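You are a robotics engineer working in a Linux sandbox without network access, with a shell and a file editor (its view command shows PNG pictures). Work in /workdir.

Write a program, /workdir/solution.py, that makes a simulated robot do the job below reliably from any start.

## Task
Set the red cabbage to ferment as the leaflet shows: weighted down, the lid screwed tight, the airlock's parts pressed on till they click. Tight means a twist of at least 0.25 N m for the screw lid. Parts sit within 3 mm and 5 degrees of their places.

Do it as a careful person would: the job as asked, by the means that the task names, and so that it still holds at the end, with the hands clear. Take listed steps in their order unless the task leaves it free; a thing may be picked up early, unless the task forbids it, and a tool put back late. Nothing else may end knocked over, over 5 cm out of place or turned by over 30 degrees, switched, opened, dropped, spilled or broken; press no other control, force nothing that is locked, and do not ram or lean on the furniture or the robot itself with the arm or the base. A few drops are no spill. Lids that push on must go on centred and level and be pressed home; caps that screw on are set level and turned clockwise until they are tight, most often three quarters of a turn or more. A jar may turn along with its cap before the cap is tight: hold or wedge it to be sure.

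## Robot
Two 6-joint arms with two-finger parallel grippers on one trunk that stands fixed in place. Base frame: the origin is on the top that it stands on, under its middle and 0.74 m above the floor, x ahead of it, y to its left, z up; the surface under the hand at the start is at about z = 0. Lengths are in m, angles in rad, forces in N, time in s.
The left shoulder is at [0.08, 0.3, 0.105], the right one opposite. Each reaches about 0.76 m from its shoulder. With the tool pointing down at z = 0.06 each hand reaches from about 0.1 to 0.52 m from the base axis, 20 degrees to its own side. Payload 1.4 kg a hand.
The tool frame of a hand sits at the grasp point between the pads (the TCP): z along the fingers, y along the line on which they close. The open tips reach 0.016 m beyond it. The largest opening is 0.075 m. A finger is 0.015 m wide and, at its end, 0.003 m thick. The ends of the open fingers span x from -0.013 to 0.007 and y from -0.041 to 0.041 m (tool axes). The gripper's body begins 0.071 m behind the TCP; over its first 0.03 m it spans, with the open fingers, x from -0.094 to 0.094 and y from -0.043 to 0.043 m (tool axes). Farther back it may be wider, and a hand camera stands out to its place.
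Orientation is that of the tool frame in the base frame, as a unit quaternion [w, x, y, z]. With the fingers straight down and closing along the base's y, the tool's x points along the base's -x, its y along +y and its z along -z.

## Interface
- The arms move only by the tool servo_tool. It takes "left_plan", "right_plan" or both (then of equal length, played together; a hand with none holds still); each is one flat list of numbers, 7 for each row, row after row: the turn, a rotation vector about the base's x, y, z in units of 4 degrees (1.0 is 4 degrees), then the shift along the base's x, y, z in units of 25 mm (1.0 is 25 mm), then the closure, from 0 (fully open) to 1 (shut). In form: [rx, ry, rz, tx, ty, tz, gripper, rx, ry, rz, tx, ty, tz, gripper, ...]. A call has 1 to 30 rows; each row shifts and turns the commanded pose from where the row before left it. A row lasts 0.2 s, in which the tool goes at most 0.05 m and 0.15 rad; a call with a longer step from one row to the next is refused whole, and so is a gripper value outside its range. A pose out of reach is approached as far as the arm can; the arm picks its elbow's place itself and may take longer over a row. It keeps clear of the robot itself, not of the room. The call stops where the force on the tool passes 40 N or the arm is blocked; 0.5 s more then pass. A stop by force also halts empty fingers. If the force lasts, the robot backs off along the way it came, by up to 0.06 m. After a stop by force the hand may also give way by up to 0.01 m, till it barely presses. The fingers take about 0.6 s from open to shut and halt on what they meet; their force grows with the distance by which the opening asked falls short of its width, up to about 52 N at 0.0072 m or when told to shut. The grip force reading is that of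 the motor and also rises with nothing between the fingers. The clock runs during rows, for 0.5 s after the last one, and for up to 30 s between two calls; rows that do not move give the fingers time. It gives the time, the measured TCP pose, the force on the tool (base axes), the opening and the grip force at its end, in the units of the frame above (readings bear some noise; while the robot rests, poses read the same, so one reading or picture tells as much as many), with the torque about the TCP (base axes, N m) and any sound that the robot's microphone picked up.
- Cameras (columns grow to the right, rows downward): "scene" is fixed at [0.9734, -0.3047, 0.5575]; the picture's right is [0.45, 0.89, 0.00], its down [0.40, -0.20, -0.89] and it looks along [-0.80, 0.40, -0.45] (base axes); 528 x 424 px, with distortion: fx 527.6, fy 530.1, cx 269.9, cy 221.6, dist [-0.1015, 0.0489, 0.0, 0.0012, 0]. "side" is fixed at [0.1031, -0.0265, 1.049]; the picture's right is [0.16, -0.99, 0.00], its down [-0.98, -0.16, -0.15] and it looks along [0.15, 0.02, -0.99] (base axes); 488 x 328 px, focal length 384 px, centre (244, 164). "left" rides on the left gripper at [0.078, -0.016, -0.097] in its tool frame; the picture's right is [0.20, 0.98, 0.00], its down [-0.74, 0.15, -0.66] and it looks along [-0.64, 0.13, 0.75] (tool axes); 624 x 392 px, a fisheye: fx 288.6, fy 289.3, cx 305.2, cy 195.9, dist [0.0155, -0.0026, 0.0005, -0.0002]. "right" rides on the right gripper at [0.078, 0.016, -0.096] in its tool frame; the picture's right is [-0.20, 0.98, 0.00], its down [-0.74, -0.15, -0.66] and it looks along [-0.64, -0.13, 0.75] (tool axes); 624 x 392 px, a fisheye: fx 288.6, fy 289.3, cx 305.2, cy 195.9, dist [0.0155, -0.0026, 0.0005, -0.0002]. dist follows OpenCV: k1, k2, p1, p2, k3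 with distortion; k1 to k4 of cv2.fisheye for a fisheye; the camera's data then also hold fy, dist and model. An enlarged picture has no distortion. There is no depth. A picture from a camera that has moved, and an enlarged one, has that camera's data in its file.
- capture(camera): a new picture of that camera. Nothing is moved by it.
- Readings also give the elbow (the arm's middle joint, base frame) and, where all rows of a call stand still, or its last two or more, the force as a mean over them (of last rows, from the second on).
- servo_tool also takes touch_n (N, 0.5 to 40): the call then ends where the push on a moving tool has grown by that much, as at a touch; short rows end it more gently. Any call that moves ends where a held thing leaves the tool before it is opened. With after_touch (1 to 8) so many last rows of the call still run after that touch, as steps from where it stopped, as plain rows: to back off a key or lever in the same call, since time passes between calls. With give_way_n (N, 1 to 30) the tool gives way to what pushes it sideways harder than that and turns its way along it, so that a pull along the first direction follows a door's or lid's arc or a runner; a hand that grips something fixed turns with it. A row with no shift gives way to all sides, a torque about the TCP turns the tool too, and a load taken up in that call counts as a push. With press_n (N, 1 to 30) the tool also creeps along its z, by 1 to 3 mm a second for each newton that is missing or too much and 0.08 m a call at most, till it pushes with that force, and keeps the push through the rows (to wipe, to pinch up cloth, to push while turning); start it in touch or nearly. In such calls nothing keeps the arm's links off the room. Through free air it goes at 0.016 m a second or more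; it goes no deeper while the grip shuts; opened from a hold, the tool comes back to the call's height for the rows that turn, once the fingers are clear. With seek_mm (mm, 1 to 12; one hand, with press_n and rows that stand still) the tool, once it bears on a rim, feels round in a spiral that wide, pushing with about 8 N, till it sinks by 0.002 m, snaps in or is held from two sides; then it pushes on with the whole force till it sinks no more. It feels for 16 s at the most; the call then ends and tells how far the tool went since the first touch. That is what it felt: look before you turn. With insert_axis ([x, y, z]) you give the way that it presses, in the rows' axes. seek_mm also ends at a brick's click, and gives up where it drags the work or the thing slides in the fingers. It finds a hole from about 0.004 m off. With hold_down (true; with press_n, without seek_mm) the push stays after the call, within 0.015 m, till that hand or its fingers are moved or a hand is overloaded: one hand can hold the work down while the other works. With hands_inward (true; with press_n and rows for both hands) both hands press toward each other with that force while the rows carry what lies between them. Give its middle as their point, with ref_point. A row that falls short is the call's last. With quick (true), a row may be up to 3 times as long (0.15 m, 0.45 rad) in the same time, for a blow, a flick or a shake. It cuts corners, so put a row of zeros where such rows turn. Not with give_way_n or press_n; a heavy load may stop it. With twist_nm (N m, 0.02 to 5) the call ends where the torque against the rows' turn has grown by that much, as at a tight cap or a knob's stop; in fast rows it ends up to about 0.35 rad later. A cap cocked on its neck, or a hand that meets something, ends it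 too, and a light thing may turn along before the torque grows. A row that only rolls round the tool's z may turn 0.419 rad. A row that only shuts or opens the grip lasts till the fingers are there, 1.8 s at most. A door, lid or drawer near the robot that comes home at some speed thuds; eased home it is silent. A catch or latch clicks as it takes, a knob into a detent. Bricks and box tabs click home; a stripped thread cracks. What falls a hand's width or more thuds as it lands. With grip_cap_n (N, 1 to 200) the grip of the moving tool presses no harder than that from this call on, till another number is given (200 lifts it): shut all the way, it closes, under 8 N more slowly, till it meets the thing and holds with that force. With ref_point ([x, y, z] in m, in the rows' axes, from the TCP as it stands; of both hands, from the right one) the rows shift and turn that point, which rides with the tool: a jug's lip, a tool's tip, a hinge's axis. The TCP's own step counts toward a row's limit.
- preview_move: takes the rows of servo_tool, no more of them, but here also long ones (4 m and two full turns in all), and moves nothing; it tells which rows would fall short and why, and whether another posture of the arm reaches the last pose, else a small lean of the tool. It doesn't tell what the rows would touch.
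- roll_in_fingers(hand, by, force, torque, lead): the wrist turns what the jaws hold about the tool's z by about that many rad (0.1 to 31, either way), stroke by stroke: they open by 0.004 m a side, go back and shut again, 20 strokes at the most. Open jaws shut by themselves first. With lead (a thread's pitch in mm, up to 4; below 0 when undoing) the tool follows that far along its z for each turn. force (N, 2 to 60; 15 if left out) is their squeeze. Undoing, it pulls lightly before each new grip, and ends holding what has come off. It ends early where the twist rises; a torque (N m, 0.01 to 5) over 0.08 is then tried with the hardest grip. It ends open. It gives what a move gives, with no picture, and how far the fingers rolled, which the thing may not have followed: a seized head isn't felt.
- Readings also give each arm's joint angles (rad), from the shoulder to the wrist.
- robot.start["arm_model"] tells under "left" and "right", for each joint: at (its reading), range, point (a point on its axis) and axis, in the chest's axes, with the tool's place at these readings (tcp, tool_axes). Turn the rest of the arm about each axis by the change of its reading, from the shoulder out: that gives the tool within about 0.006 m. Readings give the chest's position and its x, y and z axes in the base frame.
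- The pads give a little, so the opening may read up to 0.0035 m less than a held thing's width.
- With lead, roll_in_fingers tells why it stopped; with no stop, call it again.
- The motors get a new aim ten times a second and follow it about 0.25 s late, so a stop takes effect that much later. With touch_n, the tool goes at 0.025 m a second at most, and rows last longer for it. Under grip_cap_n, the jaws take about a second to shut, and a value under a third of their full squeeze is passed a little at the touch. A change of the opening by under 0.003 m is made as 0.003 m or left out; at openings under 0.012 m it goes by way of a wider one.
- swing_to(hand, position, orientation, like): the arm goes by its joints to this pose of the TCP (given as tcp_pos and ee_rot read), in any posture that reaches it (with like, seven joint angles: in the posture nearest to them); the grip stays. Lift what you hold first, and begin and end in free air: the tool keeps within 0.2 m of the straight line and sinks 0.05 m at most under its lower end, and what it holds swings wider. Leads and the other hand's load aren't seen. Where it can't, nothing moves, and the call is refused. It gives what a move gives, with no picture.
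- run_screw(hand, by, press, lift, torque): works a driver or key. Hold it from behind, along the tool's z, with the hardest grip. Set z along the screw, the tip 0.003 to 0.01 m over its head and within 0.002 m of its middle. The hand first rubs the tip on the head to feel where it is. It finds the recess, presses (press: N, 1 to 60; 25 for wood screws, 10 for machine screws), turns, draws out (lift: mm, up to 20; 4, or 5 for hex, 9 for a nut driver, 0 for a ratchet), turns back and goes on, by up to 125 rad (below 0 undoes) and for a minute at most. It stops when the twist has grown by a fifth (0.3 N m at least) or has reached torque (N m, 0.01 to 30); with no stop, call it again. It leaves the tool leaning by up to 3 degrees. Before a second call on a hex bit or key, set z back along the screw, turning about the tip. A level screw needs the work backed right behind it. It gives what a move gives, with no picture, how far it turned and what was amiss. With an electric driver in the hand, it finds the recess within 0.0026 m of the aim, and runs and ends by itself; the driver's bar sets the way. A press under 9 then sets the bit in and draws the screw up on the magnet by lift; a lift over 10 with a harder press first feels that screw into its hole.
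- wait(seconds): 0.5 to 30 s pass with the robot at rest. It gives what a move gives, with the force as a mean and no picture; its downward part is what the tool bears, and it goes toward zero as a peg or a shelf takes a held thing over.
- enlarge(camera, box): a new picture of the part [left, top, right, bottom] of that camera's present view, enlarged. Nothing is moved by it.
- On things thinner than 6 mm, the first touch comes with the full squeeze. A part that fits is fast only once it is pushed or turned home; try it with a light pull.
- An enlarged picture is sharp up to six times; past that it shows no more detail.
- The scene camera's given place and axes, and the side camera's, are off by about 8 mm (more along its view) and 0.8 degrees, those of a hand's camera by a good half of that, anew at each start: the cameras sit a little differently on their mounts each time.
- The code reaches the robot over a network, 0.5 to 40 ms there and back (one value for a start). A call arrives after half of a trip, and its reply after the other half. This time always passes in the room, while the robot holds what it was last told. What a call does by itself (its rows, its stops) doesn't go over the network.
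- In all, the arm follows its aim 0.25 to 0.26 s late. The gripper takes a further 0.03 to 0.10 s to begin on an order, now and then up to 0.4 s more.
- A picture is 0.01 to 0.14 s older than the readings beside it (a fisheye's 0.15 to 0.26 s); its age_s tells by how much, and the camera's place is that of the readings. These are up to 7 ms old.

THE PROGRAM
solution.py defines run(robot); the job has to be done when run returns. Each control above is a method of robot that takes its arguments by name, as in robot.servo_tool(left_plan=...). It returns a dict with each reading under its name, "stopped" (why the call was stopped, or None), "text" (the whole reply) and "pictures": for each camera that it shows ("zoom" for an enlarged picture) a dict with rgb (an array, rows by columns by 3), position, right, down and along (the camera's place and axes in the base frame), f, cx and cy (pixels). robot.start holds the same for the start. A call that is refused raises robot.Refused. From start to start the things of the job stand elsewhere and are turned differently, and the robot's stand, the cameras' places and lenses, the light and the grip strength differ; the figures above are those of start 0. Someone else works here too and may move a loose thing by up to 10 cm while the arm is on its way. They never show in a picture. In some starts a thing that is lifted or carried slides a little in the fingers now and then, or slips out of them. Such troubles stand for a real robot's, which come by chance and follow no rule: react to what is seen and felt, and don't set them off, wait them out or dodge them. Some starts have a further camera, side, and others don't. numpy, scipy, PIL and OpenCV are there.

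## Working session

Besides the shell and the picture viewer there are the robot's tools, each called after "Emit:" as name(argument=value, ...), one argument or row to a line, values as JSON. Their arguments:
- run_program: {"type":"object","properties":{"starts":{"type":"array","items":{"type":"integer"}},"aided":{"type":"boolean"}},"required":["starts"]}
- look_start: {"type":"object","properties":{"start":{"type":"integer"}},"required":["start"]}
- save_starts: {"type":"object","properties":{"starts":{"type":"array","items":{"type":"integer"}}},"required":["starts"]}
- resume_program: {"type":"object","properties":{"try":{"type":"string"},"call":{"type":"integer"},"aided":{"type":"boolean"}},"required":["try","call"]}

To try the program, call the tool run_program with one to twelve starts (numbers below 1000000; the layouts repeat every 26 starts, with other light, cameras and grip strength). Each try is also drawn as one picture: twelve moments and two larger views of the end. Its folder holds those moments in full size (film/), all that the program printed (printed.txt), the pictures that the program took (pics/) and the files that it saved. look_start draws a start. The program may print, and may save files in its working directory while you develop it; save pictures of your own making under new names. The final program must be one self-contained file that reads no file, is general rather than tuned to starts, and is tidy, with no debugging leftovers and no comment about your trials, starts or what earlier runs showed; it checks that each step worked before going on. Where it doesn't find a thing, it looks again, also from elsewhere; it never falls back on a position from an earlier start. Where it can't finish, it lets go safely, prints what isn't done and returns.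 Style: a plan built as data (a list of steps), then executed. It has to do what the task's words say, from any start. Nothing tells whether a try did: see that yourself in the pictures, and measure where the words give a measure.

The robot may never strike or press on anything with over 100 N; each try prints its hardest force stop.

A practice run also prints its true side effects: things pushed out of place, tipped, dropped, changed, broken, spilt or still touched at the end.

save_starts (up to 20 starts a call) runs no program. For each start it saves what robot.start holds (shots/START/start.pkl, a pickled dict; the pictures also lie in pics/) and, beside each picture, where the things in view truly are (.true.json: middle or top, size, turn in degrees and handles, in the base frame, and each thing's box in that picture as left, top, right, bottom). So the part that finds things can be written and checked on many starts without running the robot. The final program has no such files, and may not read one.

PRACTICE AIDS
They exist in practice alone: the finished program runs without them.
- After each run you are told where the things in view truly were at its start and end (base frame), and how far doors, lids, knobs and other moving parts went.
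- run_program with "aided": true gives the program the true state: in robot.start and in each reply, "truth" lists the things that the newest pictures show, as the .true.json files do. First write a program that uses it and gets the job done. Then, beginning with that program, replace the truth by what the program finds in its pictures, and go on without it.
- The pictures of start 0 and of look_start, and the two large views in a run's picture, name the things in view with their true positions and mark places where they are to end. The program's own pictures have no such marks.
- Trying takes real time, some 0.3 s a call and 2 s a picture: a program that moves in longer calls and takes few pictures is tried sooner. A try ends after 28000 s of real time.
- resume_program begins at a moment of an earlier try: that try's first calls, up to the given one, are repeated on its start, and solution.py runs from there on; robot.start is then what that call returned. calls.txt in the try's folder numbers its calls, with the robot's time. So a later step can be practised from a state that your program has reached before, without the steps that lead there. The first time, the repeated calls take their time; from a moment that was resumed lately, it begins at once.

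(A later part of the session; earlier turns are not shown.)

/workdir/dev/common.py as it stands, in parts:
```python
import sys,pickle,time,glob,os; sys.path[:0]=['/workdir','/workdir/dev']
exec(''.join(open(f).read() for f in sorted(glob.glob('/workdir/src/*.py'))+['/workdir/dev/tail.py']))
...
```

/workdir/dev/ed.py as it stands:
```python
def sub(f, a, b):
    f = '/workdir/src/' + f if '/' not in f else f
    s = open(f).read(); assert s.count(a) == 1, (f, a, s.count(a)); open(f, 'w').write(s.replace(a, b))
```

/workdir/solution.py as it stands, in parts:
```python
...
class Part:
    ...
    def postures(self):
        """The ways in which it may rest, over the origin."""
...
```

```bash
cd /workdir && ls && cat src/g_job.py
```

```text
an1.py
an2.py
build.sh
dev
final_029.py
kin.py
lg.sh
mont.py
pics
pv.py
runs
sb.sh
shots
sm.sh
solution.py
src
src_v1
src_v2
src_v3
src_v4
src_v5
start0
tl.sh
tr.py
# ---------------------------------------------------------------- handling a part

def hold_of(kind, spin, tilt, side):
    """The tool's pose in the frame of a part that it holds."""
    axes = attitude(spin, tilt)
    pads = kind.grip_height * MM * UP + side * kind.grip_side * MM * axes[:, 1]
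    return Pose(pads - axes @ PADS, axes)


@dataclass
class Grasp:
    taking: Pose    # the tool in the part's frame where the part waits
    putting: Pose   # the same where the part is to go


class Hands:
    """Takes parts and lets go of them."""
    FIRM_TILT = 57 * DEG   # held more from the side, a part cannot be pushed hard

    def __init__(self, world, pilot, lookout):
        self.world, self.pilot, self.lookout = world, pilot, lookout

    def ways_to_take(self, arm, part, tilt, side):
        """The holds at this tilt in which the part can be taken, with their costs."""
        across = attitude(arm.heading(part.pose.p), 0)[:, 1]
        lowest = part.shape.span(part.pose)[0] + 8 * MM   # for a pad
        for spin in np.arange(0, 360, 12) * DEG:
            tool = part.pose @ hold_of(part.kind, spin, tilt, side)
            turn, lean = angle_between(tool.R[:, 1], across), angle_between(tool.axis, -UP)
            slant = abs(tool.R[2, 1])   # of the line on which the fingers close
            if turn > 112 * DEG or lean > 63 * DEG or slant > 0.4:
                continue
            lift = max(0, lowest + slant * part.opening() / 2 - tool.outer(PADS)[2])
            tool += lift * UP
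            cost = self.pilot.awkwardness(arm, [tool, tool + 35 * MM * UP], part.opening(),
                                          [part, *self.world.arms])
            if cost < np.inf:
                repeats = sum(np.linalg.norm(rotvec(tool.R @ R.T)) < 0.35 for R in part.tried)
                cost += 3 * self.pilot.obscurity(arm, tool + 12 * MM * UP, part)
                cost += 3 * abs(tilt) + 4 * slant + 0.5 * lift / MM + 0.2 * turn ** 2
                yield cost + 0.3 * repeats ** 2, part.pose.inverse() @ tool

    def way_to_put(self, arm, part, step, tilt, side):
        """The best hold at this tilt in which the part can be put in, with its cost."""
        base = self.world.parts[step.base].pose
        ignored = [part, *self.world.arms, *self.world.assembly()]
        sweep = step.sweep if tilt < self.FIRM_TILT else 0

        def cost(spin):
            tools = [hold_of(part.kind, spin + turn, tilt, side) + base.outer(height * MM * UP)
                     for height in (step.mouth + 24, step.seat) for turn in {-sweep / 2, sweep / 2}]
            return self.pilot.awkwardness(arm, tools, part.opening(), ignored,
                                          0.3 if step.action == "press" else 0.15)

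        least, spin = cheapest(cost, arm.heading(base.p), 15 * DEG, 1)
        return least, hold_of(part.kind, spin - sweep / 2, tilt, side)

    def choose_grasp(self, arm, part, step=None):
        """The best grasp for taking a part and, if a step is given, for putting it in."""
        tilts = sorted(np.arange(-180, 180, 10) * DEG, key=abs)
        if step:
            tilts = np.arange(0, 72 * DEG if part.fallen else self.FIRM_TILT, 5 * DEG)
        options = []
        for tilt in tilts:
            for side in (-1, 1) if part.kind.grip_side else (0,):
                extra, putting = self.way_to_put(arm, part, step, tilt, side) if step else (0, None)
                if extra < np.inf and part.fitted:
                    options.append((3 * tilt + extra, Grasp(putting, putting)))
                elif extra < np.inf:
                    options += [(cost + extra, Grasp(taking, putting))
                                for cost, taking in self.ways_to_take(arm, part, tilt, side)]
            if len(options) > 45:
                break
        for _, grasp in sorted(options, key=lambda option: option[0]):
            nearest = part.pose @ grasp.taking + 6 * MM * unit(arm.foot - part.pose.p)
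            above = part.pose @ grasp.taking + self.hover(part, grasp.taking) * UP
            joints = arm.solve(self.world.reading_for(arm, nearest))[0]
            if (arm.solve(self.world.reading_for(arm, above))[1] > -0.8 * arm.LIMIT_MARGIN
                    and arm.reaches(arm.ascent(joints, nearest.p[2] + 40 * MM)[::-1])):
                return grasp
        return None

    def hover(self, part, hold):
        """How high over a hold the hand arrives before it comes down."""
        return self.world.top_near(part) + 30 * MM - (part.pose @ hold).outer(PADS)[2]

    def pick_up(self, arm, part, grasp):
        cleared = [] if part.fallen or part.kind.rest else [part.pose.p]
        self.take(arm, part, grasp)
        self.world.cleared += cleared
        self.pilot.rise(arm, (40 if part.kind.rest else 15) * MM)

    def take(self, arm, part, grasp):
        """Comes down on a part, looking at it on the way, and grips it."""
        part.grasp, hold = grasp, grasp.taking
        hover = self.hover(part, hold)
        part.tried.append((part.pose @ hold).R)
        self.pilot.travel(arm, part.pose @ hold + hover * UP, part.opening())
        for heights in ((hover, 12 * MM), (12 * MM, MM)):
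            expected = part.pose @ hold
            self.world.unsettle(part)
            self.lookout.locate(arm, part)
            if expected.distance(part.pose @ hold, lever=60 * MM) > 12 * MM:
                raise Setback(f"the {part.name} has moved")
            tools = [part.pose @ hold + height * UP for height in heights]
            self.pilot.glide(arm, *tools, pace=10 * MM, rest=1)
        self.seize(arm, part, hold)

    def seize(self, arm, part, hold):
        """Shuts the fingers on a part, which brings it midway between them."""
        self.pilot.settle(arm, part.pose @ hold, tolerance=MM)
        arm.grip(part.kind.grip_force)
        if not part.fills(arm.opening):
            arm.open(max(part.opening(), arm.opening + 8 * MM))
            self.world.forget(part)
            raise Setback(f"the fingers missed the {part.name}")
        held = self.world.tool(arm).inverse() @ part.pose
        aside = held.outer(hold.outer(PADS))[1]
        self.world.put(part, held + [0, -aside, 0], np.zeros((6, 6)), holder=arm)
        self.world.unsettle(part, 0.7)

    def let_go(self, part, base, height, gap):
        """Opens the fingers; the part should come to rest this high over its base's foot."""
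        part.holder.open(part.opening(gap))
        self.world.strain(part.holder)
        self.world.put(part, Pose(base.pose.outer(height * MM * UP)), World.DROP, base=base)

    def ways_to_set_down(self, arm, part):
        """Poses for a held part in the cleared places, each with the cost of taking it from there."""
        for place, turn, tilt in product(self.world.cleared, np.arange(-100, 101, 20) * DEG,
                                         np.arange(-40, 61, 5) * DEG):
            axes = attitude(arm.heading(place) + turn, tilt) @ part.pose.R
            across = attitude(arm.heading(place), 0)[:, 1]
            handy = [UP] if 0 in part.kind.leans else [across, -across]
            cost = 6 * min(angle_between(axes[:, 2], axis) for axis in handy) + 0.2 * turn ** 2
            cost += 10 * abs(np.linalg.norm(place - arm.foot) - 0.28)
            yield cost, part.shape.resting(axes, place)

    def set_down(self, part):
        """Sets a part down where and how it is easiest to take again."""
        arm, least, pose = part.holder, np.inf, None
        for cost, option in sorted(self.ways_to_set_down(arm, part), key=lambda way: way[0]):
            if cost < least:
                tool = option @ part.pose.inverse()
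                cost += self.pilot.awkwardness(arm, [tool + 3 * MM * UP, tool + 40 * MM * UP])
            if cost < least:
                least, pose = cost, option
        if not pose:
            raise Setback(f"there is no place to set the {part.name} down")
        tool = pose @ part.pose.inverse()
        self.pilot.travel(arm, tool + 40 * MM * UP)
        self.pilot.glide(arm, tool + 40 * MM * UP, tool + 3 * MM * UP, pace=8 * MM, rest=1)
        arm.open(part.opening())
        part.fallen = angle_between(pose.axis, UP) > 20 * DEG
        upright = Pose([*part.shape.middle(pose)[:2], BOARD_TOP])
        self.world.suppose(part, pose if part.fallen else upright, 3 * MM)
        self.pilot.rise(arm, 30 * MM)


# ---------------------------------------------------------------- the job

class Job:
    ATTEMPTS = 12
    LEAD = 4.2 * MM                     # of the lid's thread
    TWIST = 0.4                         # N m, well over what counts as tight
    PUSHES = (10, 15, 19, 22, 25, 28)   # N, tried in turn on a push fit

    def __init__(self, robot):
        self.troubles = (Setback, robot.Refused)
        self.world = World([Arm(robot, "left"), Arm(robot, "right")])
        self.pilot = Pilot(self.world)
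        self.lookout = Lookout(self.world, self.pilot)
        self.hands = Hands(self.world, self.pilot, self.lookout)
        self.worker = self.world.arms[0]

    def fetch(self, part, step):
        """Picks the part up, with the nearer hand if that one can."""
        for arm in sorted(self.world.arms, key=lambda a: np.linalg.norm(a.foot - part.pose.p)):
            self.worker = arm
            self.lookout.make_way(self.world.partner(arm), part)
            if grasp := self.hands.choose_grasp(arm, part, step):
                return self.hands.pick_up(arm, part, grasp)
            if grasp := self.hands.choose_grasp(arm, part):
                self.hands.pick_up(arm, part, grasp)
                self.hands.set_down(part)
                raise Setback(f"the {part.name} lay awkwardly and had to be moved first")
        self.world.disbelieve(part)
        raise Setback(f"no hand reaches the {part.name}")

    def regrip(self, part, step):
        """Takes hold of a part that is in its base already."""
        grasp = self.hands.choose_grasp(self.worker, part, step)
        if not grasp:
            raise Setback(f"the hand does not reach the {part.name}")
        self.hands.take(self.worker, part, grasp)

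    def tool_for(self, part, base, height):
        """The tool's pose that holds the part upright at a height over the base's foot."""
        axes = part.grasp.putting.R
        axes = turn_onto(axes @ part.pose.axis, UP) @ axes
        return Pose(base.pose.outer(height * MM * UP) - axes @ part.pose.p, axes)

    def offer(self, part, base, step):
        """Brings the part right over its base, with both hands looking on."""
        world, arm = self.world, part.holder
        self.pilot.travel(arm, self.tool_for(part, base, step.mouth + 22))
        for height, doubt in ((step.mouth + 9, 1), (step.mouth + 2.5, 0.4)):
            world.unsettle(base, doubt)
            world.unsettle(part, doubt)
            seen = self.lookout.watch_with_both(arm, part, base)
            if base not in seen:
                world.forget(base)
            elif part not in seen:
                self.hands.set_down(part)
                world.lose(part)
            if len(seen) < 2:
                raise Setback(f"the {part.name} is not seen over the {base.name}")
            self.pilot.settle(arm, self.tool_for(part, base, height), part.pose.p, 2 * doubt * MM)
        arm.heard = ""

    def placing(self, part, base):
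        """A part's height over its base's foot and offset from its axis (mm), and its lean."""
        pose = self.world.pose(part)
        x, y, z = base.pose.inner(pose.p) / MM
        return z, np.hypot(x, y), angle_between(pose.axis, UP)

    def is_in(self, part, base, step, depth=np.inf):
        """Whether the part is in its base as far as it goes freely, or at least by this depth."""
        height, offset, lean = self.placing(part, base)
        highest = max(step.mouth - depth, step.seat + step.fall + 3.5)
        return step.seat - 8 < height < highest and offset < 5 and lean < 12 * DEG

    def lower(self, part, base, height):
        way = self.placing(part, base)[0] - height
        if way > 0.5:
            tool = self.world.tool(part.holder) + -way * MM * UP
            self.pilot.glide(part.holder, tool, pace=4 * MM, rest=1)

    def glance(self, part, base):
        """Has both hands see how a part sits on its base."""
        if part.holder:
            self.world.strain(part.holder)
            self.world.unsettle(part)
        self.world.unsettle(base, 0.4)
        return self.lookout.watch_with_both(self.worker, part, base)

    def insert(self, part, base, step):
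        """Lowers the part as far as it goes freely, making sure that it has cleared the rim."""
        too_deep = max(0, part.kind.grip_height - part.pose.inner(PADS)[2] / MM)   # in the fingers
        lowest = min(step.seat + step.fall + too_deep, step.mouth - 5)
        self.lower(part, base, max(step.mouth - 9, lowest))
        self.glance(part, base)
        if not self.is_in(part, base, step, step.entry):
            raise Setback(f"the {part.name} is caught on the {base.name}")
        self.lower(part, base, lowest)

    def lay(self, part, base, step):
        """Leaves the part on its seat and takes the hand up clear of it."""
        world, arm = self.world, part.holder
        self.hands.let_go(part, base, step.seat, step.ease)
        self.pilot.rise(arm, world.top_near(part) + 28 * MM - world.tool(arm).p[2])

    def bear_down(self, part, forces, turn=0.0):
        """Pushes on a part with each force in turn, twisting it on each time, until it clicks."""
        world, arm = self.world, part.holder
        tool, pivot, asked = world.tool(arm), world.pose(part).p, arm.reading
        for force in forces:
            turned = tool.moved(np.r_[0, 0, 0, turn * UP], pivot)
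            reading = world.reading_for(arm, turned)
            if arm.has_heard_click() or arm.force > 30 or arm.solve(reading)[1] < 0:
                break
            tool, start, asked = turned, asked, arm.bearing_down(reading, force)
            arm.play([asked], start=start, pace=8 * MM, rest=1)
            tool.p[2] = min(tool.p[2], world.tool(arm).p[2] + force * arm.GIVE)
        arm.play([world.reading_for(arm, tool)], start=asked, pace=15 * MM)

    def press(self, part, base, step):
        """Pushes the part home. One that goes down without a click is twisted until it takes."""
        firm = angle_between(part.grasp.putting.axis, -UP) < Hands.FIRM_TILT
        self.bear_down(part, self.PUSHES if firm else self.PUSHES[:2])
        if step.sweep and not part.holder.has_heard_click():
            self.bear_down(part, [8] * 9, step.sweep / 9)
        if not part.holder.has_heard_click():
            raise Setback(f"the {part.name} has not clicked")
        self.lay(part, base, step)

    def swing(self, arm, pivot, angle, lead=0.0):
        """Poses, as the motors read them, that swing the tool about an upright axis."""
        tool, count = self.world.tool(arm), int(abs(angle) / (6.5 * DEG)) + 2
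        screw = np.r_[lead / (2 * np.pi) * UP, UP]
        return [self.world.reading_for(arm, tool.moved(turn * screw, pivot))
                for turn in np.linspace(0, angle, count)]

    def screw(self, part, base, step):
        """Turns the lid clockwise until it is tight. Bearing down on it keeps the jar still."""
        arm, world = part.holder, self.world
        for force in np.linspace(7, 20, 16):
            pivot = world.pose(part).outer(part.kind.grip_height * MM * UP)
            free = self.swing(arm, pivot, step.sweep, self.LEAD)
            loaded = [arm.bearing_down(pose, force) for pose in free]
            arm.play(loaded[:1], start=free[0], pace=15 * MM)
            if arm.play(loaded[1:], start=loaded[0], twist_nm=self.TWIST)["stopped"]:
                return self.lay(part, base, step)
            arm.play(free[-1:], start=loaded[-1], pace=20 * MM)
            self.hands.let_go(part, base, self.placing(part, base)[0], 9)
            self.glance(part, base)
            back = self.swing(arm, part.pose.p, -step.sweep)
            arm.play([pose + 2 * MM * UP for pose in back], rest=1)
            self.lookout.watch(arm, part, base)
            self.hands.seize(arm, part, part.grasp.putting)
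        raise Setback(f"the {part.name} does not get tight")

    def is_seated(self, part, base, step):
        if part not in self.glance(part, base):
            self.world.loosen([part], 16 * World.DROP)
            seen = self.glance(part, base)
            if not seen:
                self.world.forget(base)
            elif part not in seen:
                self.world.lose(part)
            if part not in seen:
                raise Setback(f"the {part.name} is not seen on the {base.name}")
        height, offset, lean = self.placing(part, base)
        proud = height + part.shape.radius / MM * np.sin(lean) - step.seat
        return proud < max(3.5, 0.6 * step.fall) and offset < 5

    def recover(self, part, base, step):
        """After a setback, lets go of a part that is in its base, and notices one that slipped."""
        part.holder.play([], rest=6)
        slipped = not part.fills(part.holder.opening)
        over = base.pose and self.placing(part, base)[1] < 20
        if over and not slipped:
            self.world.unsettle(base)
            self.glance(part, base)
        if over and (slipped or self.is_in(part, base, step)):
            self.lay(part, base, step)
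        elif slipped:
            self.world.lose(part)

    def carry_out(self, step):
        """Takes a step from whatever state it is in to its end."""
        part, base = self.world.parts[step.part], self.world.parts[step.base]
        if part.holder:
            self.recover(part, base, step)
        self.lookout.search(self.worker, [part, base])
        if part.fitted:
            if self.is_seated(part, base, step) and step.action == "lay":
                return
            self.regrip(part, step)
        elif not part.holder:
            self.fetch(part, step)
        if not self.is_in(part, base, step):
            self.offer(part, base, step)
        self.insert(part, base, step)
        getattr(self, step.action)(part, base, step)
        if not self.is_seated(part, base, step):
            raise Setback(f"the {part.name} sits askew on the {base.name}")

    def achieve(self, step):
        for _ in range(self.ATTEMPTS):
            try:
                self.carry_out(step)
                return True
            except self.troubles as trouble:
                print(f"Setback with the {step.part}: {trouble}")
            except Impasse as impasse:
                print(f"Giving up: {impasse}")
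                break
        return False

    def retire(self, arm):
        """Sets down what the hand still holds and takes it clear."""
        try:
            if part := self.world.load(arm):
                self.hands.set_down(part)
            self.pilot.travel(arm, self.lookout.station(arm, 0))
        except self.troubles as trouble:
            print(f"The {arm.name} hand could not withdraw: {trouble}")

    def work(self, plan):
        left = list(plan)
        while left and self.achieve(left[0]):
            left.pop(0)
        for arm in (self.worker, self.world.partner(self.worker)):
            self.retire(arm)
        print("Not done: " + ", ".join(step.part for step in left) if left else "Done.")


def run(robot):
    Job(robot).work(PLAN)
```

```bash
cd /workdir && cat src/e_pilot.py src/f_lookout.py
```

```text
# ---------------------------------------------------------------- moving among the things

@dataclass
class Route:
    cost: float          # the room that it lacks, and a little for its detour
    heights: np.ndarray  # to which the tool rises at either end
    detour: np.ndarray   # of the joints halfway
    postures: list


class Pilot:
    """Takes the tools to true poses, clear of all that is known."""
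    ROOM = 25 * MM   # a gap that is wide enough not to matter
    # Off the board other things may stand: direction (x, y), distance from the jar, and height.
    OUTSKIRTS = [(1, 0, 0.18, 0.07), (1, 0, 0.20, 0.13), (1, 0, 0.23, 0.27), (0, -1, 0.43, 0.13),
                 (0, 1, 0.52, 2.0)]
    # Lamps may hang over the table's far corners: the wrist stays short of this plane on its side.
    OVERHEAD = np.array([0.64, 0.69, 0.34]), 0.70

    def __init__(self, world):
        self.world = world

    def columns(self, but=()):
        """What stands in the way, as upright cylinders (x, y, radius, top)."""
        fallen = [part for part in self.world.known() if part.fallen]
        floor = min([BOARD_TOP] + [part.shape.span(part.pose)[0] for part in fallen])
        rows = [(0, 0, 2.0, floor), (0, 0, 0.06, 2.0)]
        rows += [(*arm.foot[:2], 0.052, 0.135) for arm in self.world.arms]
        rows += [(*place[:2], 33 * MM, BLOCK_TOP) for place in self.world.sockets.values()]
        rows += [(*pose.p[:2], part.shape.radius + 30 * MM, part.shape.span(pose)[1])
                 for part, pose in self.world.stack.items()]
        for x, y, distance, top in self.OUTSKIRTS if self.world.middle else ():
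            middle, outward = self.world.middle.p[:2], np.array([x, y])
            for place in self.world.strays:   # there is room where a part could roll
                distance = max(distance, (place[:2] - middle) @ outward + min(top / 2, 0.07))
            rows.append((*middle + (distance + 3) * outward, 3, top))
        for part in self.world.known():
            if not part.holder and part not in but:
                lean = np.hypot(*part.pose.axis[:2])
                for radius, height in part.shape.shoulders:
                    x, y, z = part.pose.outer(height * UP)
                    rows.append((x, y, radius, z + radius * lean))
        return np.array(rows)

    def body(self, arm, joints, opening):
        """The arm as groups of spheres: fingers, hand, forearm and what it carries."""
        links = arm.links(joints)
        tool = links[-1].moved(self.world.error(arm, joints))
        groups = [*arm.spheres(tool, opening), beads(links[2].p, links[4].p, 0.045)]
        if part := self.world.load(arm):
            rims = surround(tool @ part.pose, part.shape.radius, 0, part.shape.height)
            groups.append(np.c_[rims, np.zeros(len(rims))])
        return groups, beads(links[1].p, links[2].p, 0.04)

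    def gaps(self, arm, postures, opening, but=()):
        """For each posture, the gap between each group of spheres and each obstacle."""
        columns = self.columns(but)
        other = self.world.partner(arm)
        groups, upper_arm = self.body(other, other.joints, other.opening)
        partner = np.vstack([*groups, upper_arm])
        normal, limit = self.OVERHEAD
        table = []
        for joints in postures:
            groups, upper_arm = self.body(arm, joints, opening)
            row = [sphere_gap(groups[1], upper_arm),
                   limit - (groups[2] @ np.r_[normal * [1, arm.side, 1], 1]).max()]
            for spheres in groups:
                row += [*(column_gaps(spheres, columns) - spheres[:, 3:]).min(axis=0)]
                row += [] if other in but else [sphere_gap(spheres, partner)]
            table.append(row)
        return np.array(table)

    def awkwardness(self, arm, tools, opening=FULL_OPENING, but=(), joint_room=0.2):
        """A cost for these tool poses: infinite where they are out of reach or would collide."""
        postures, rooms = zip(*(arm.solve(self.world.reading_for(arm, tool)) for tool in tools))
        if min(rooms) < 0:
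            return np.inf
        gaps = self.gaps(arm, postures, opening, but).min(axis=0)
        if gaps.min() < -2 * MM:
            return np.inf
        return (np.maximum(0, 1 - np.r_[gaps / self.ROOM, min(rooms) / joint_room]) ** 2).sum()

    def obscurity(self, arm, tool, part):
        """The share of a part that other things hide from the camera of a hand in this pose."""
        rim = surround(part.pose, part.shape.radius, 0.7 * part.shape.height, part.shape.height)
        rays = np.linspace(rim, (tool @ arm.mount).p, 20)[1:]
        return (column_gaps(rays, self.columns([part])) < 0).any(axis=(0, 2)).mean()

    def route(self, arm, goal, opening):
        """Postures that lead up, across and down to the goal, no higher or wider than is needed."""
        ends, rooms = zip(arm.solve(arm.reading), arm.solve(goal))
        if rooms[1] < -arm.LIMIT_MARGIN:
            raise Setback(f"the {arm.name} hand cannot reach that far")
        wanted = np.minimum(self.gaps(arm, ends, opening).min(axis=0) - MM, self.ROOM)

        def trial(heights, detour=np.zeros(6)):
            rise, fall = (arm.ascent(*end) for end in zip(ends, np.minimum(heights, 0.38)))
            across = arm.within_limits(bow(rise[-1], fall[-1], detour))
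            postures = [*rise, *across[1:-1], *fall[::-1]]
            lack = np.maximum(wanted - self.gaps(arm, postures, opening).min(axis=0), 0)
            cost = np.linalg.norm(lack) + 5 * MM * np.linalg.norm(detour)
            return Route(cost, heights, detour, postures)

        random, level = np.random.default_rng(0), max(arm.reading.p[2], goal.p[2])
        best = None
        for number in range(150):
            if number < 10:
                route = trial(np.full(2, level + 0.03 * number))
            else:
                route = trial(random.normal(best.heights, 0.04), random.normal(best.detour, 0.12))
            if not best or route.cost < best.cost:
                if route.cost < 8 * MM and not arm.reaches(route.postures[1:]):
                    route.cost += 8 * MM
                best = route if not best or route.cost < best.cost else best
            if best.cost <= (1.5 + 0.06 * number) * MM:
                break
        if best.cost > 0.8 * self.ROOM:
            raise Setback(f"there is no free way for the {arm.name} hand")
        return best.postures

    def travel(self, arm, tool, opening=None):
        route = self.route(arm, self.world.reading_for(arm, tool), opening or arm.opening)
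        if opening:
            arm.aim_opening(opening)
        arm.play([arm.links(joints)[-1] for joints in route[1:]], rest=2)
        if np.linalg.norm(arm.reading.p - arm.links(route[-1])[-1].p) > 30 * MM:
            raise Setback("the hand did not get there")

    def rise(self, arm, height):
        postures = arm.ascent(arm.solve(arm.reading)[0], arm.reading.p[2] + height)
        arm.play([arm.links(joints)[-1] for joints in postures[1:]], pace=9 * MM, rest=1)

    def glide(self, arm, *tools, **options):
        return arm.play([self.world.reading_for(arm, tool) for tool in tools], **options)

    def settle(self, arm, tool, point=PADS, tolerance=0.7 * MM):
        """Works against the joints' friction until a point of the tool is where it should be."""
        for turn in range(6):
            now = self.world.tool(arm)
            place = now.outer(point)
            twist = np.r_[tool.outer(point) - place, now.twist_to(tool)[3:]]
            miss = np.linalg.norm(twist[:3] * [1, 1, 0.6])
            if miss > 4 * MM or np.linalg.norm(twist[3:]) > (1 + 0.3 * turn) * DEG:
                arm.play([arm.reading.moved(twist, place)], rest=1, pace=8 * MM)
            elif miss > tolerance:
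                arm.nudge(twist[:3], place - now.p)
            else:
                return


def bow(a, b, detour):
    """Postures from a to b that start and end gently, and lie off the straight way by detour."""
    count = int((np.abs(b - a) + 2 * np.abs(detour)).max() / 0.055) + 2
    share = (1 - np.cos(np.linspace(0, np.pi, count)[:, None])) / 2
    return a + share * (b - a) + np.sin(np.pi * share) * detour


def beads(a, b, radius):
    return np.c_[np.linspace(a, b, 7), np.full(7, radius)]


def column_gaps(points, columns):
    aside = np.linalg.norm(points[..., None, :2] - columns[:, :2], axis=-1) - columns[:, 2]
    above = points[..., 2:3] - columns[:, 3]
    return np.where((aside > 0) & (above > 0), np.hypot(aside, above), np.maximum(aside, above))


def sphere_gap(some, others):
    between = np.linalg.norm(some[:, None, :3] - others[:, :3], axis=2)
    return (between - some[:, 3:] - others[:, 3]).min()


def cheapest(cost, middle, stride, count):
    """The least cost, and its angle, among angles around a preferred one."""
    turns = stride * np.arange(-count, count + 1)
    return min((cost(middle + turn) + 0.2 * turn ** 2, middle + turn) for turn in turns)


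# ---------------------------------------------------------------- looking

class Lookout:
    """Decides which pictures to take, and from where."""
    # x, y toward the arm's own side, z, tilt and roll in degrees
    STATIONS = [(0.22, 0.26, 0.21, 20, 35), (0.22, 0.32, 0.20, 20, 100), (0.26, 0.13, 0.23, 18, 70),
                (0.27, 0.15, 0.23, 18, -100), (0.22, 0.32, 0.20, 20, -70), (0.36, 0.28, 0.20, 18, 20),
                (0.245, 0.45, 0.22, 22, 0)]
    WIDE = np.array([(-0.68, 0, 1), (0.68, 0, 1), (0, -0.8, 1), (0, 0.25, 1)])

    def __init__(self, world, pilot):
        self.world, self.pilot = world, pilot

    def close_up(self, arm, parts):
        points = [surround(self.world.pose(part), part.shape.radius + 16 * MM, -10 * MM,
                           part.shape.height + 10 * MM) for part in parts]
        return self.world.photograph(arm, np.vstack(points))

    def track(self, arm, view, part):
        """Sees a part in a view, also if it has slid or been pushed a little."""
        if self.world.observe(arm, view, part):
            return True
        before = self.world.covariance.copy()
        self.world.strain(arm)
        self.world.unsettle(part, 4 if part.holder else 7)
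        if self.world.observe(arm, view, part, World.CLEAR_SUPPORT):
            return True
        self.world.covariance = before
        return False

    def locate(self, arm, part):
        view = self.close_up(arm, [part])
        if not self.track(arm, view, part):
            place = part.shape.middle(part.pose)
            self.world.forget(part)
            if part.fallen:
                self.scan(arm)
                part.mirages += [] if part.pose else [place]
            raise Setback(f"the {part.name} is not where it was")
        if part.fallen and len(part.kind.leans) > 1:
            self.world.check_ends(arm, view, part)

    def watch(self, arm, part, base):
        """Looks at a part and its base. Gives those that were seen."""
        view = self.close_up(arm, [part, base])
        order = [part, base] if part.holder is arm else [base, part]
        return {each for each in order if self.track(arm, view, each)}

    def watch_with_both(self, worker, part, base):
        onlooker = self.world.partner(worker)
        self.stand_by(onlooker)
        return self.watch(onlooker, part, base) | self.watch(worker, part, base)

    def scan(self, arm):
        """Takes a wide picture, and looks in it for the parts that are missing."""
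        world = self.world
        view = world.photograph(arm, world.camera(arm).outer(self.WIDE))
        world.observe_fingers(arm, view)
        for part in world.known():
            if world.in_plain_view(arm, view, part):
                world.observe(arm, view, part, 0.55)
        surest_first = lambda part: (not part.kind.hue, -part.kind.plain, -part.shape.radius)
        for part in sorted(world.missing(), key=surest_first):
            if part.pose is None and (poses := world.discover(arm, view, part)):
                self.confirm(arm, part, poses)

    def confirm(self, arm, part, poses):
        """Decides by a close look which of these poses a missing part has, if any."""
        world, part.pose = self.world, poses[0]
        view = self.close_up(arm, [part])
        for pose in world.sift(arm, view, part, poses)[:1] if part.fallen else poses[:1]:
            world.suppose(part, pose, 8 * MM)
            if world.observe(arm, view, part, World.CLEAR_SUPPORT):
                world.welcome(part)
            else:
                part.pose = None

    def station(self, arm, number):
        x, y, z, tilt, roll = self.STATIONS[number]
        place = np.array([x, y * arm.side, z])
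        roll = rot([0, 0, arm.side * roll * DEG])
        return Pose(place, attitude(arm.heading(place), tilt * DEG) @ roll)

    def stand_by(self, arm):
        """Takes the idle hand to where it sees the jar's top across the other hand's view."""
        jar = self.world.parts["jar"].pose.p

        def post(heading):
            place = jar + [-0.19 * np.cos(heading), -0.19 * np.sin(heading), 0.23]
            outward = rot(10 * DEG * np.cross(unit(place - arm.foot - place[2] * UP), UP))
            return Pose(place, outward @ attitude(heading, 24 * DEG))

        def cost(heading):
            return self.pilot.awkwardness(arm, [post(heading)])

        tool = self.world.tool(arm)
        nearest = post(np.arctan2(jar[1] - tool.p[1], jar[0] - tool.p[0]))
        if tool.distance(nearest, lever=0.2) > 40 * MM:
            _, heading = cheapest(cost, arm.heading(jar) - arm.side * 10 * DEG, 10 * DEG, 5)
            self.pilot.travel(arm, post(heading), FULL_OPENING)

    def make_way(self, arm, part):
        """Takes the idle hand to where it does not hinder the other one in fetching a part."""
        if np.linalg.norm(part.pose.p - arm.foot) < 0.3:
            self.pilot.travel(arm, self.station(arm, -1))
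        else:
            self.stand_by(arm)

    def search(self, first, needed):
        """Goes from station to station, beginning with this arm, while a needed part is missing."""
        for arm in self.world.arms:
            if self.world.stack:
                self.scan(arm)
        if all(part.pose for part in needed):
            return
        tour = list(product(range(len(self.STATIONS)), (first, self.world.partner(first))))
        if any(part.fallen for part in needed):
            tour.sort(key=lambda stop: stop[1] is not first)
        for number, arm in tour:
            station = self.station(arm, number)
            if self.world.missing() and self.pilot.awkwardness(arm, [station]) < 3:
                self.pilot.travel(arm, station, None if self.world.load(arm) else FULL_OPENING)
                self.scan(arm)
        for part in needed:
            if not part.pose:
                part.fallen, part.mirages, part.misses = not part.fitted, [], part.misses + 1
                trouble = Setback if part.misses < 3 else Impasse
                raise trouble(f"the {part.name} is nowhere to be seen")
```

```bash
cd /workdir && cat src/c_arm.py; sed -n 1,30p src/b_vision.py
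```

```text
# ---------------------------------------------------------------- an arm as its motors tell it

class Arm:
    JOINTS = [0, 1, 3, 4, 5, 6]
    LIMIT_MARGIN = 0.05
    ROWS_PER_CALL = 30
    STIFFNESS = np.array([350, 350, 350, 13, 13, 10])   # N m per rad
    GIVE = 0.35 * MM   # per N, of the links and the pads
    FINGER = MM * np.array([(5, 1, 10, 3), (-3, 1, 9, 3), (4, 2, -2, 4), (-12, 2, -2, 4),
                            (4, 3, -15, 5), (-22, 3, -15, 5)]
                           + [(x, 7, -32, 8) for x in (2, -17, -35)]
                           + [(x, 12, -55, 14) for x in (-2, -28, -54, -80)])
    HAND = MM * np.array([(x, y, -78, 20) for x in (-15, -45, -75) for y in (-30, 30)]
                         + [(-44, 0, -110, 35), (-44, 0, -160, 40)])

    def __init__(self, robot, name):
        self.robot, self.name = robot, name
        model, chest = robot.start["arm_model"][name], np.array(robot.start["chest position"])
        self.home = np.array(model["at"])[self.JOINTS]
        self.low, self.high = np.array(model["range"])[self.JOINTS].T
        self.low[2] = 0.3   # the elbow stays bent
        self.points = np.array(model["point"])[self.JOINTS] + chest
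        self.axes = unit(np.array(model["axis"])[self.JOINTS])
        tool_axes = Rotation.from_matrix(np.array(model["tool_axes"]).T).as_matrix()
        self.tool = Pose(chest + model["tcp"], tool_axes)
        self.foot = self.points[0] * [1, 1, 0]
        self.side = np.sign(self.foot[1])
        self.closure = 0.0
        self.heard = ""
        self.note(robot.start)
        self.lens = robot.start["pictures"][name]
        self.mount = self.reading.inverse() @ camera_pose(self.lens)

    def note(self, reply):
        turn = Rotation.from_quat(np.roll(reply[self.name + "_ee_rot"], -1))
        self.reading = Pose(reply[self.name + "_tcp_pos"], turn.as_matrix())
        self.joints = np.array(reply[self.name + "_joint angles"])[self.JOINTS]
        self.opening = reply[self.name + "_width"]
        self.force = np.linalg.norm(reply[self.name + "_wrist_force"])
        self.heard += str(reply.get("heard", ""))

    def has_heard_click(self):
        return "snap" in self.heard or "click" in self.heard

    def heading(self, point):
        return np.arctan2(point[1] - self.foot[1], point[0] - self.foot[0])

    def links(self, joints):
        """The frame at each joint, then the tool's."""
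        frames, carried = [], Pose()
        for point, axis, change in zip(self.points, self.axes, joints - self.home):
            frames.append(Pose(carried.outer(point), carried.R))
            turn = rot(axis * change)
            carried = carried @ Pose(point - turn @ point, turn)
        return frames + [carried @ self.tool]

    def jacobian(self, links):
        axes = np.array([link.R @ axis for link, axis in zip(links, self.axes)])
        levers = links[-1].p - np.array([link.p for link in links[:-1]])
        return np.c_[np.cross(axes, levers), axes].T

    def solve(self, pose):
        """Joint angles for a pose, and how far they stay from their limits (below 0: no reach)."""
        joints = self.home.copy()
        joints[0] = self.heading(pose.p) * self.axes[0, 2]
        for _ in range(25):
            links = self.links(joints)
            miss, J = links[-1].twist_to(pose), self.jacobian(links)
            if np.abs(miss).max() < 1e-5:
                room = np.minimum(joints - self.low, self.high - joints)
                return joints, room.min() - self.LIMIT_MARGIN
            change = np.linalg.solve(J.T @ J + 1e-6 * np.eye(6), J.T @ miss)
            joints = joints + change * min(1, 0.5 / np.abs(change).max())
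        return joints, -1.0

    def within_limits(self, joints):
        return np.clip(joints, self.low + self.LIMIT_MARGIN, self.high - self.LIMIT_MARGIN)

    def ascent(self, joints, height):
        """Postures that raise the tool straight up, as far as the joints allow."""
        postures = [joints]
        while len(postures) < 20:
            links = self.links(postures[-1])
            rise = min(height - links[-1].p[2], 8 * MM * min(len(postures), 3))
            if rise < 2 * MM:
                break
            J = self.jacobian(links) * np.repeat([1, 0.1], 3)[:, None]
            J[:, 2] *= postures[-1][2] > 0.65   # a nearly straight elbow is left as it is
            for _ in range(2):
                wish = postures[-1] + np.linalg.solve(J.T @ J + 2e-5 * np.eye(6), J[2] * rise)
                J = J * (wish == self.within_limits(wish))
            postures.append(self.within_limits(wish))
        return postures

    def error_modes(self, joints):
        """The tool's twist for one standard deviation of each way in which an arm is off."""
        links = self.links(joints)
        J, tool = self.jacobian(links), links[-1]
        masses = [(1, 1.4, (links[1].p + links[2].p) / 2), (2, 1.0, (links[2].p + links[3].p) / 2),
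                  (3, 0.45, links[4].p), (5, 1.0, tool.outer([-0.044, 0, -0.11]))]
        load = [sum(9.8 * mass * np.cross(UP, place - links[j].p) @ J[3:, j]
                    for last, mass, place in masses if last >= j) for j in range(6)]
        modes = [J * [0.015, 0.015, 0.015, 0.04, 0.04, 0.04],
                 J * load * [0, 0.002, 0.002, 0.008, 0.015, 0.01]]
        for link, shift in zip(links, (3, 1, 1, 1, 1, 1, 6)):
            modes.append(transfer(tool.p - link.p, link.R) * ([shift * MM] * 3 + [0.003] * 3))
        return np.hstack(modes)

    def spheres(self, tool, opening):
        """The fingers, and the rest of the hand, as spheres (x, y, z, radius)."""
        finger = self.FINGER + [0, opening / 2, 0, 0]
        camera = self.mount.outer([0, 0, -14 * MM])
        stalk = [(*(camera + [-0.04, 0, -0.008]), 0.014), (*camera, 0.019),
                 (*(self.mount.p - 0.023 * UP), 0.025)]
        groups = [np.vstack([finger, finger * [1, -1, 1, 1]]), np.vstack([self.HAND, stalk])]
        return [np.c_[tool.outer(group[:, :3]), group[:, 3]] for group in groups]

    def bearing_down(self, pose, force):
        """What to ask of the soft joints so that the tool, held at pose, pushes straight down."""
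        joints = self.solve(pose + -force * self.GIVE * UP)[0]
        J = transfer(pose.R @ PADS) @ self.jacobian(self.links(joints))
        return self.links(self.within_limits(joints - force * J[2] / self.STIFFNESS))[-1]

    def rows(self, poses, start, pace):
        """Rows that lead through poses (as the motors read them), none longer than pace."""
        rows = []
        for last, pose in zip([start, *poses], poses):
            shift, turn = np.split(last.twist_to(pose), 2)
            count = int(max(np.linalg.norm(shift), 0.3 * np.linalg.norm(turn)) / pace) + 1
            rows += [[*turn / (4 * DEG * count), *shift / (25 * MM * count), self.closure]] * count
        return rows

    def plan(self, rows):
        return {self.name + "_plan": np.ravel(rows).astype(float).tolist()}

    def reaches(self, postures):
        """Whether the robot itself, which keeps clear of its own body, would take these postures."""
        approach = np.linspace(self.joints, postures[0], 4)[1:-1]
        path = [*approach, *postures[::len(postures) // 28 + 1]]
        rows = self.rows([self.links(joints)[-1] for joints in path], self.reading, np.inf)
        text = self.robot.preview_move(**self.plan(rows))["text"]
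        last_short = re.search(r"fall short: row (?:\d+, )*(\d+)", text)
        return not last_short or int(last_short[1]) <= len(approach)

    def play(self, poses, rest=0, pace=38 * MM, start=None, **options):
        """Runs through poses. Start is the pose last asked for, where that is not the present one."""
        rows = self.rows(poses, start or self.reading, pace) + [[0] * 6 + [self.closure]] * rest
        for first in range(0, len(rows), self.ROWS_PER_CALL):
            plan = self.plan(rows[first:first + self.ROWS_PER_CALL])
            reply = self.robot.servo_tool(**plan, **options)
            self.note(reply)
            if "twist_nm" in options and "torque" in (reply["stopped"] or ""):
                break
            if reply["stopped"]:
                raise Setback(reply["stopped"])
        return reply

    def nudge(self, shift, lever):
        """Shifts a point of the tool a little; without the wrist, which sticks, where that works."""
        J = self.jacobian(self.links(self.joints))[:, :3]
        twist = J @ np.linalg.solve((transfer(lever) @ J)[:3], shift)
        slight = np.linalg.norm(twist[3:]) < 1.5 * DEG
        self.play([self.reading.moved(twist) if slight else self.reading + shift])

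    def aim_opening(self, opening):
        """The fingers go there along with the next move."""
        self.closure = float(np.clip(1 - opening / FULL_OPENING, 0, 1))

    def open(self, opening):
        self.aim_opening(opening)
        self.play([], rest=1)

    def grip(self, force):
        self.aim_opening(0)
        self.play([], rest=2, grip_cap_n=force)

    def photograph(self, rays):
        """An enlarged picture of the directions given in the camera's frame."""
        lens = self.lens
        aside = np.hypot(rays[:, :1], rays[:, 1:2]) + 1e-9
        off_axis = np.arctan2(aside, rays[:, 2:])
        if lens.get("model") != "fisheye":
            off_axis = np.tan(np.minimum(off_axis, 1.3))
        pixels = [lens["cx"], lens["cy"]] + lens["f"] * off_axis * rays[:, :2] / aside
        size = np.array(lens["rgb"].shape[1::-1])
        low, high = np.clip([pixels.min(axis=0), pixels.max(axis=0)], 0, size)
        half = np.clip((high - low) / 2, 50, 175)
        middle = np.clip((low + high) / 2, half, size - half)
        box = [int(v) for v in np.r_[middle - half, middle + half]]
        picture = self.robot.enlarge(camera=self.name, box=box)["pictures"]["zoom"]
        self.reading = camera_pose(picture) @ self.mount.inverse()
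        return View(picture)


# ---------------------------------------------------------------- shapes and pictures

class Revolved:
    """A solid of revolution about its z axis."""

    def __init__(self, kind):
        self.solid = np.array(kind.solid) * MM
        self.lines = [np.array(line) * MM for line in (kind.solid, kind.glass) if line]
        self.corners = corners = np.unique(np.vstack(self.lines), axis=0)
        self.radius, self.height = corners.max(axis=0)
        self.size = max(self.radius, self.height / 2)
        wide, high = (corners > np.array([self.radius, self.height]) - 3.5 * MM).T
        self.shoulders = {(self.radius, corners[wide, 1].max()), (corners[high, 0].max(), self.height)}

    def middle(self, pose):
        return pose.outer(self.height / 2 * UP)

    def span(self, pose):
        """The heights of its lowest and its highest point."""
        heights = pose.p[2] + self.corners[:, 1] * pose.axis[2]
        dips = self.corners[:, 0] * np.hypot(*pose.axis[:2])
        return (heights - dips).min(), (heights + dips).max()

    def resting(self, axes, place):
        """Its pose with these axes, its middle over place and its lowest point at that height."""
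        turned = Pose(R=axes)
        return turned + (place - np.r_[self.middle(turned)[:2], self.span(turned)[0]])

    def edges(self, eye, spacing):
        """Points and tangents on its rims and on its outline as seen from eye."""
```

```bash
cd /workdir && export OMP_NUM_THREADS=1 && python3 - <<'EOF'
import sys
sys.path.append('/workdir/dev')
from ed import sub
sub('b_vision.py',"""        self.shoulders = {(self.radius, corners[wide, 1].max()), (corners[high, 0].max(), self.height)}
""","""        self.shoulders = {(self.radius, corners[wide, 1].max()),
                          (corners[high, 0].max(), self.height)}
""")
sub('c_arm.py','''"""Runs through poses. Start is the pose last asked for, where that is not the present one."""''','''"""Runs through poses. Start is the pose last asked for, if not the present one."""''')
sub('c_arm.py','''"""Whether the robot itself, which keeps clear of its own body, would take these postures."""''','''"""Whether the robot, which keeps clear of its own body, would take these postures."""''')
sub('c_arm.py','''"""Shifts a point of the tool a little; without the wrist, which sticks, where that works."""''','''"""Shifts a point of the tool a little, if possible without the wrist, which sticks."""''')
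sub('f_lookout.py',"""    STATIONS = [(0.22, 0.26, 0.21, 20, 35), (0.22, 0.32, 0.20, 20, 100), (0.26, 0.13, 0.23, 18, 70),
                (0.27, 0.15, 0.23, 18, -100), (0.22, 0.32, 0.20, 20, -70), (0.36, 0.28, 0.20, 18, 20),
                (0.245, 0.45, 0.22, 22, 0)]
""","""    STATIONS = [(0.22, 0.26, 0.21, 20, 35), (0.22, 0.32, 0.20, 20, 100),
                (0.26, 0.13, 0.23, 18, 70), (0.27, 0.15, 0.23, 18, -100),
                (0.22, 0.32, 0.20, 20, -70), (0.36, 0.28, 0.20, 18, 20), (0.245, 0.45, 0.22, 22, 0)]
""")
sub('g_job.py','''"""Poses for a held part in the cleared places, each with the cost of taking it from there."""''','''"""Poses for a held part in the cleared places, each with the cost of taking it again."""''')
EOF
./build.sh final && awk 'length>100{print FILENAME": "FNR": "$0}' solution.py; wc -l solution.py; grep -n -i -E "truth|open\(|pickle|imwrite|debug|start [0-9]|print\(|TODO|json|\.save" solution.py; python3 -m pyflakes solution.py 2>&1 | head; md5sum solution.py; diff <(cat final_029.py) solution.py | head -150
```

```text
solution.py: 449:             offsets, strengths = self.edges_across(self.project(points), normals, int(3 * width + 2))
solution.py: 954:             if not view.shows(shape.middle(seen)) or np.linalg.norm(shape.middle(seen)) > self.SIGHT:
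1745 solution.py
660:    def open(self, opening):
1469:            arm.open(max(part.opening(), arm.opening + 8 * MM))
1479:        part.holder.open(part.opening(gap))
1508:        arm.open(part.opening())
1720:                print(f"Setback with the {step.part}: {trouble}")
1722:                print(f"Giving up: {impasse}")
1733:            print(f"The {arm.name} hand could not withdraw: {trouble}")
1741:        print("Not done: " + ", ".join(step.part for step in left) if left else "Done.")
python3.13: No module named pyflakes
36a2065b5226904288d5ed831672329b  solution.py
92,96c92,97
<     mouth: float   # where the part first meets the base
<     seat: float    # where it is home
<     fall: float = 0   # how far it slides on by itself where the fingers cannot follow
<     ease: float = 6   # how far each finger opens to let go
<     sweep: float = 0  # how far the hand may have to turn it with one grip, anticlockwise
---
>     mouth: float         # where the part first meets the base
>     seat: float          # where it is home
>     entry: float = 3.2   # how far it goes in freely, at the least, once it has cleared the rim
>     fall: float = 0      # how far it slides on by itself where the fingers cannot follow
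>     ease: float = 6      # how far each finger opens to let go
>     sweep: float = 0     # how far the hand may have to turn it with one grip, anticlockwise
106c107
<     Step("bung", "lid", "press", mouth=43.8, seat=29.8, fall=3, sweep=56 * DEG),
---
>     Step("bung", "lid", "press", mouth=43.8, seat=29.8, entry=1.1, fall=3, sweep=56 * DEG),
214c215,216
<         self.shoulders = {(self.radius, corners[wide, 1].max()), (corners[high, 0].max(), self.height)}
---
>         self.shoulders = {(self.radius, corners[wide, 1].max()),
>                           (corners[high, 0].max(), self.height)}
626c628
<         """Whether the robot itself, which keeps clear of its own body, would take these postures."""
---
>         """Whether the robot, which keeps clear of its own body, would take these postures."""
635c637
<         """Runs through poses. Start is the pose last asked for, where that is not the present one."""
---
>         """Runs through poses. Start is the pose last asked for, if not the present one."""
648c650
<         """Shifts a point of the tool a little; without the wrist, which sticks, where that works."""
---
>         """Shifts a point of the tool a little, if possible without the wrist, which sticks."""
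747c749
<         self.stack = {}          # the assembly's poses on the jar while the jar is missing
---
>         self.stack = {}          # where the assembly's parts last were, while it is missing
783c785,787
<         return [part for part in self.parts.values() if part.pose is None and part not in self.stack]
---
>         """The parts to look for. The assembly is recognised by its widest ones."""
>         return [part for part in self.parts.values()
>                 if part.pose is None and (part not in self.stack or part.shape.radius > 50 * MM)]
796c800
<         part.fitted = base is not None or part.name == "jar"
---
>         part.fitted = base is not None or part.name == "jar" or part in self.stack
805d808
<         jar = self.parts["jar"]
807c810
<         self.stack.update({p: p.pose + -jar.pose.p for p in lost if p.fitted and p is not jar})
---
>         self.stack.update({each: each.pose for each in lost if each.fitted})
823c826,833
<         if part.fallen:
---
>         if part in self.stack:
>             shift = part.pose.p - self.stack.pop(part).p
>             while self.stack:
>                 rider, pose = self.stack.popitem()
>                 self.put(rider, pose + shift, spread(0.5 * MM, 0.5 * MM), base=part)
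>         elif part.name == "jar":
>             self.middle = part.pose
>         elif part.fallen:
827,831d836
<         if part.name == "jar":
<             while self.stack:
<                 rider, pose = self.stack.popitem()
<                 self.put(rider, pose + part.pose.p, spread(0.5 * MM, 0.5 * MM), base=part)
<             self.middle = self.middle or part.pose
1011c1016
<             score = match.support - self.oddness(part)
---
>             score = match.support - (0 if part.fitted else self.oddness(part))
1020c1025,1026
<         rough = best_first(placing for posture in part.postures()
---
>         postures = [Pose(self.stack[part].p * UP)] if part in self.stack else part.postures()
>         rough = best_first(placing for posture in postures
1070a1077,1078
>         rows += [(*pose.p[:2], part.shape.radius + 30 * MM, part.shape.span(pose)[1])
>                  for part, pose in self.world.stack.items()]
1223,1225c1231,1233
<     STATIONS = [(0.22, 0.26, 0.21, 20, 35), (0.22, 0.32, 0.20, 20, 100), (0.26, 0.13, 0.23, 18, 70),
<                 (0.27, 0.15, 0.23, 18, -100), (0.22, 0.32, 0.20, 20, -70), (0.36, 0.28, 0.20, 18, 20),
<                 (0.245, 0.45, 0.22, 22, 0)]
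---
>     STATIONS = [(0.22, 0.26, 0.21, 20, 35), (0.22, 0.32, 0.20, 20, 100),
>                 (0.26, 0.13, 0.23, 18, 70), (0.27, 0.15, 0.23, 18, -100),
>                 (0.22, 0.32, 0.20, 20, -70), (0.36, 0.28, 0.20, 18, 20), (0.245, 0.45, 0.22, 22, 0)]
1281c1289
<             if poses := world.discover(arm, view, part):
---
>             if part.pose is None and (poses := world.discover(arm, view, part)):
1327a1336,1338
>         for arm in self.world.arms:
>             if self.world.stack:
>                 self.scan(arm)
1358d1368
<     offers: int = 0
1420a1431
>             above = part.pose @ grasp.taking + self.hover(part, grasp.taking) * UP
1422c1433,1434
<             if arm.reaches(arm.ascent(joints, nearest.p[2] + 40 * MM)[::-1]):
---
>             if (arm.solve(self.world.reading_for(arm, above))[1] > -0.8 * arm.LIMIT_MARGIN
>                     and arm.reaches(arm.ascent(joints, nearest.p[2] + 40 * MM)[::-1])):
1425a1438,1441
>     def hover(self, part, hold):
>         """How high over a hold the hand arrives before it comes down."""
>         return self.world.top_near(part) + 30 * MM - (part.pose @ hold).outer(PADS)[2]
> 
1435c1451
<         hover = self.world.top_near(part) + 30 * MM - (part.pose @ hold).outer(PADS)[2]
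---
>         hover = self.hover(part, hold)
1468c1484
<         """Poses for a held part in the cleared places, each with the cost of taking it from there."""
---
>         """Poses for a held part in the cleared places, each with the cost of taking it again."""
1536c1552
<     def tool_for(self, part, base, height, turn=0.0):
---
>     def tool_for(self, part, base, height):
1538c1554
<         axes = rot(turn * UP) @ part.grasp.putting.R
---
>         axes = part.grasp.putting.R
1543c1559
<         """Brings the part right over its base; one that has to be turned, each time otherwise."""
---
>         """Brings the part right over its base, with both hands looking on."""
1545,1546c1561
<         turn = step.sweep / 3 * (part.grasp.offers % 4) if step.action == "press" else 0
<         self.pilot.travel(arm, self.tool_for(part, base, step.mouth + 22, turn))
---
>         self.pilot.travel(arm, self.tool_for(part, base, step.mouth + 22))
1558,1560c1573
<             tool = self.tool_for(part, base, height, turn)
<             self.pilot.settle(arm, tool, part.pose.p, 2 * doubt * MM)
<         part.grasp.offers += 1
---
>             self.pilot.settle(arm, self.tool_for(part, base, height), part.pose.p, 2 * doubt * MM)
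1595c1608
<         if not self.is_in(part, base, step, depth=3.2):
---
>         if not self.is_in(part, base, step, step.entry):
1673c1686,1689
<         over = base.pose and self.placing(part, base)[1] < 15
```

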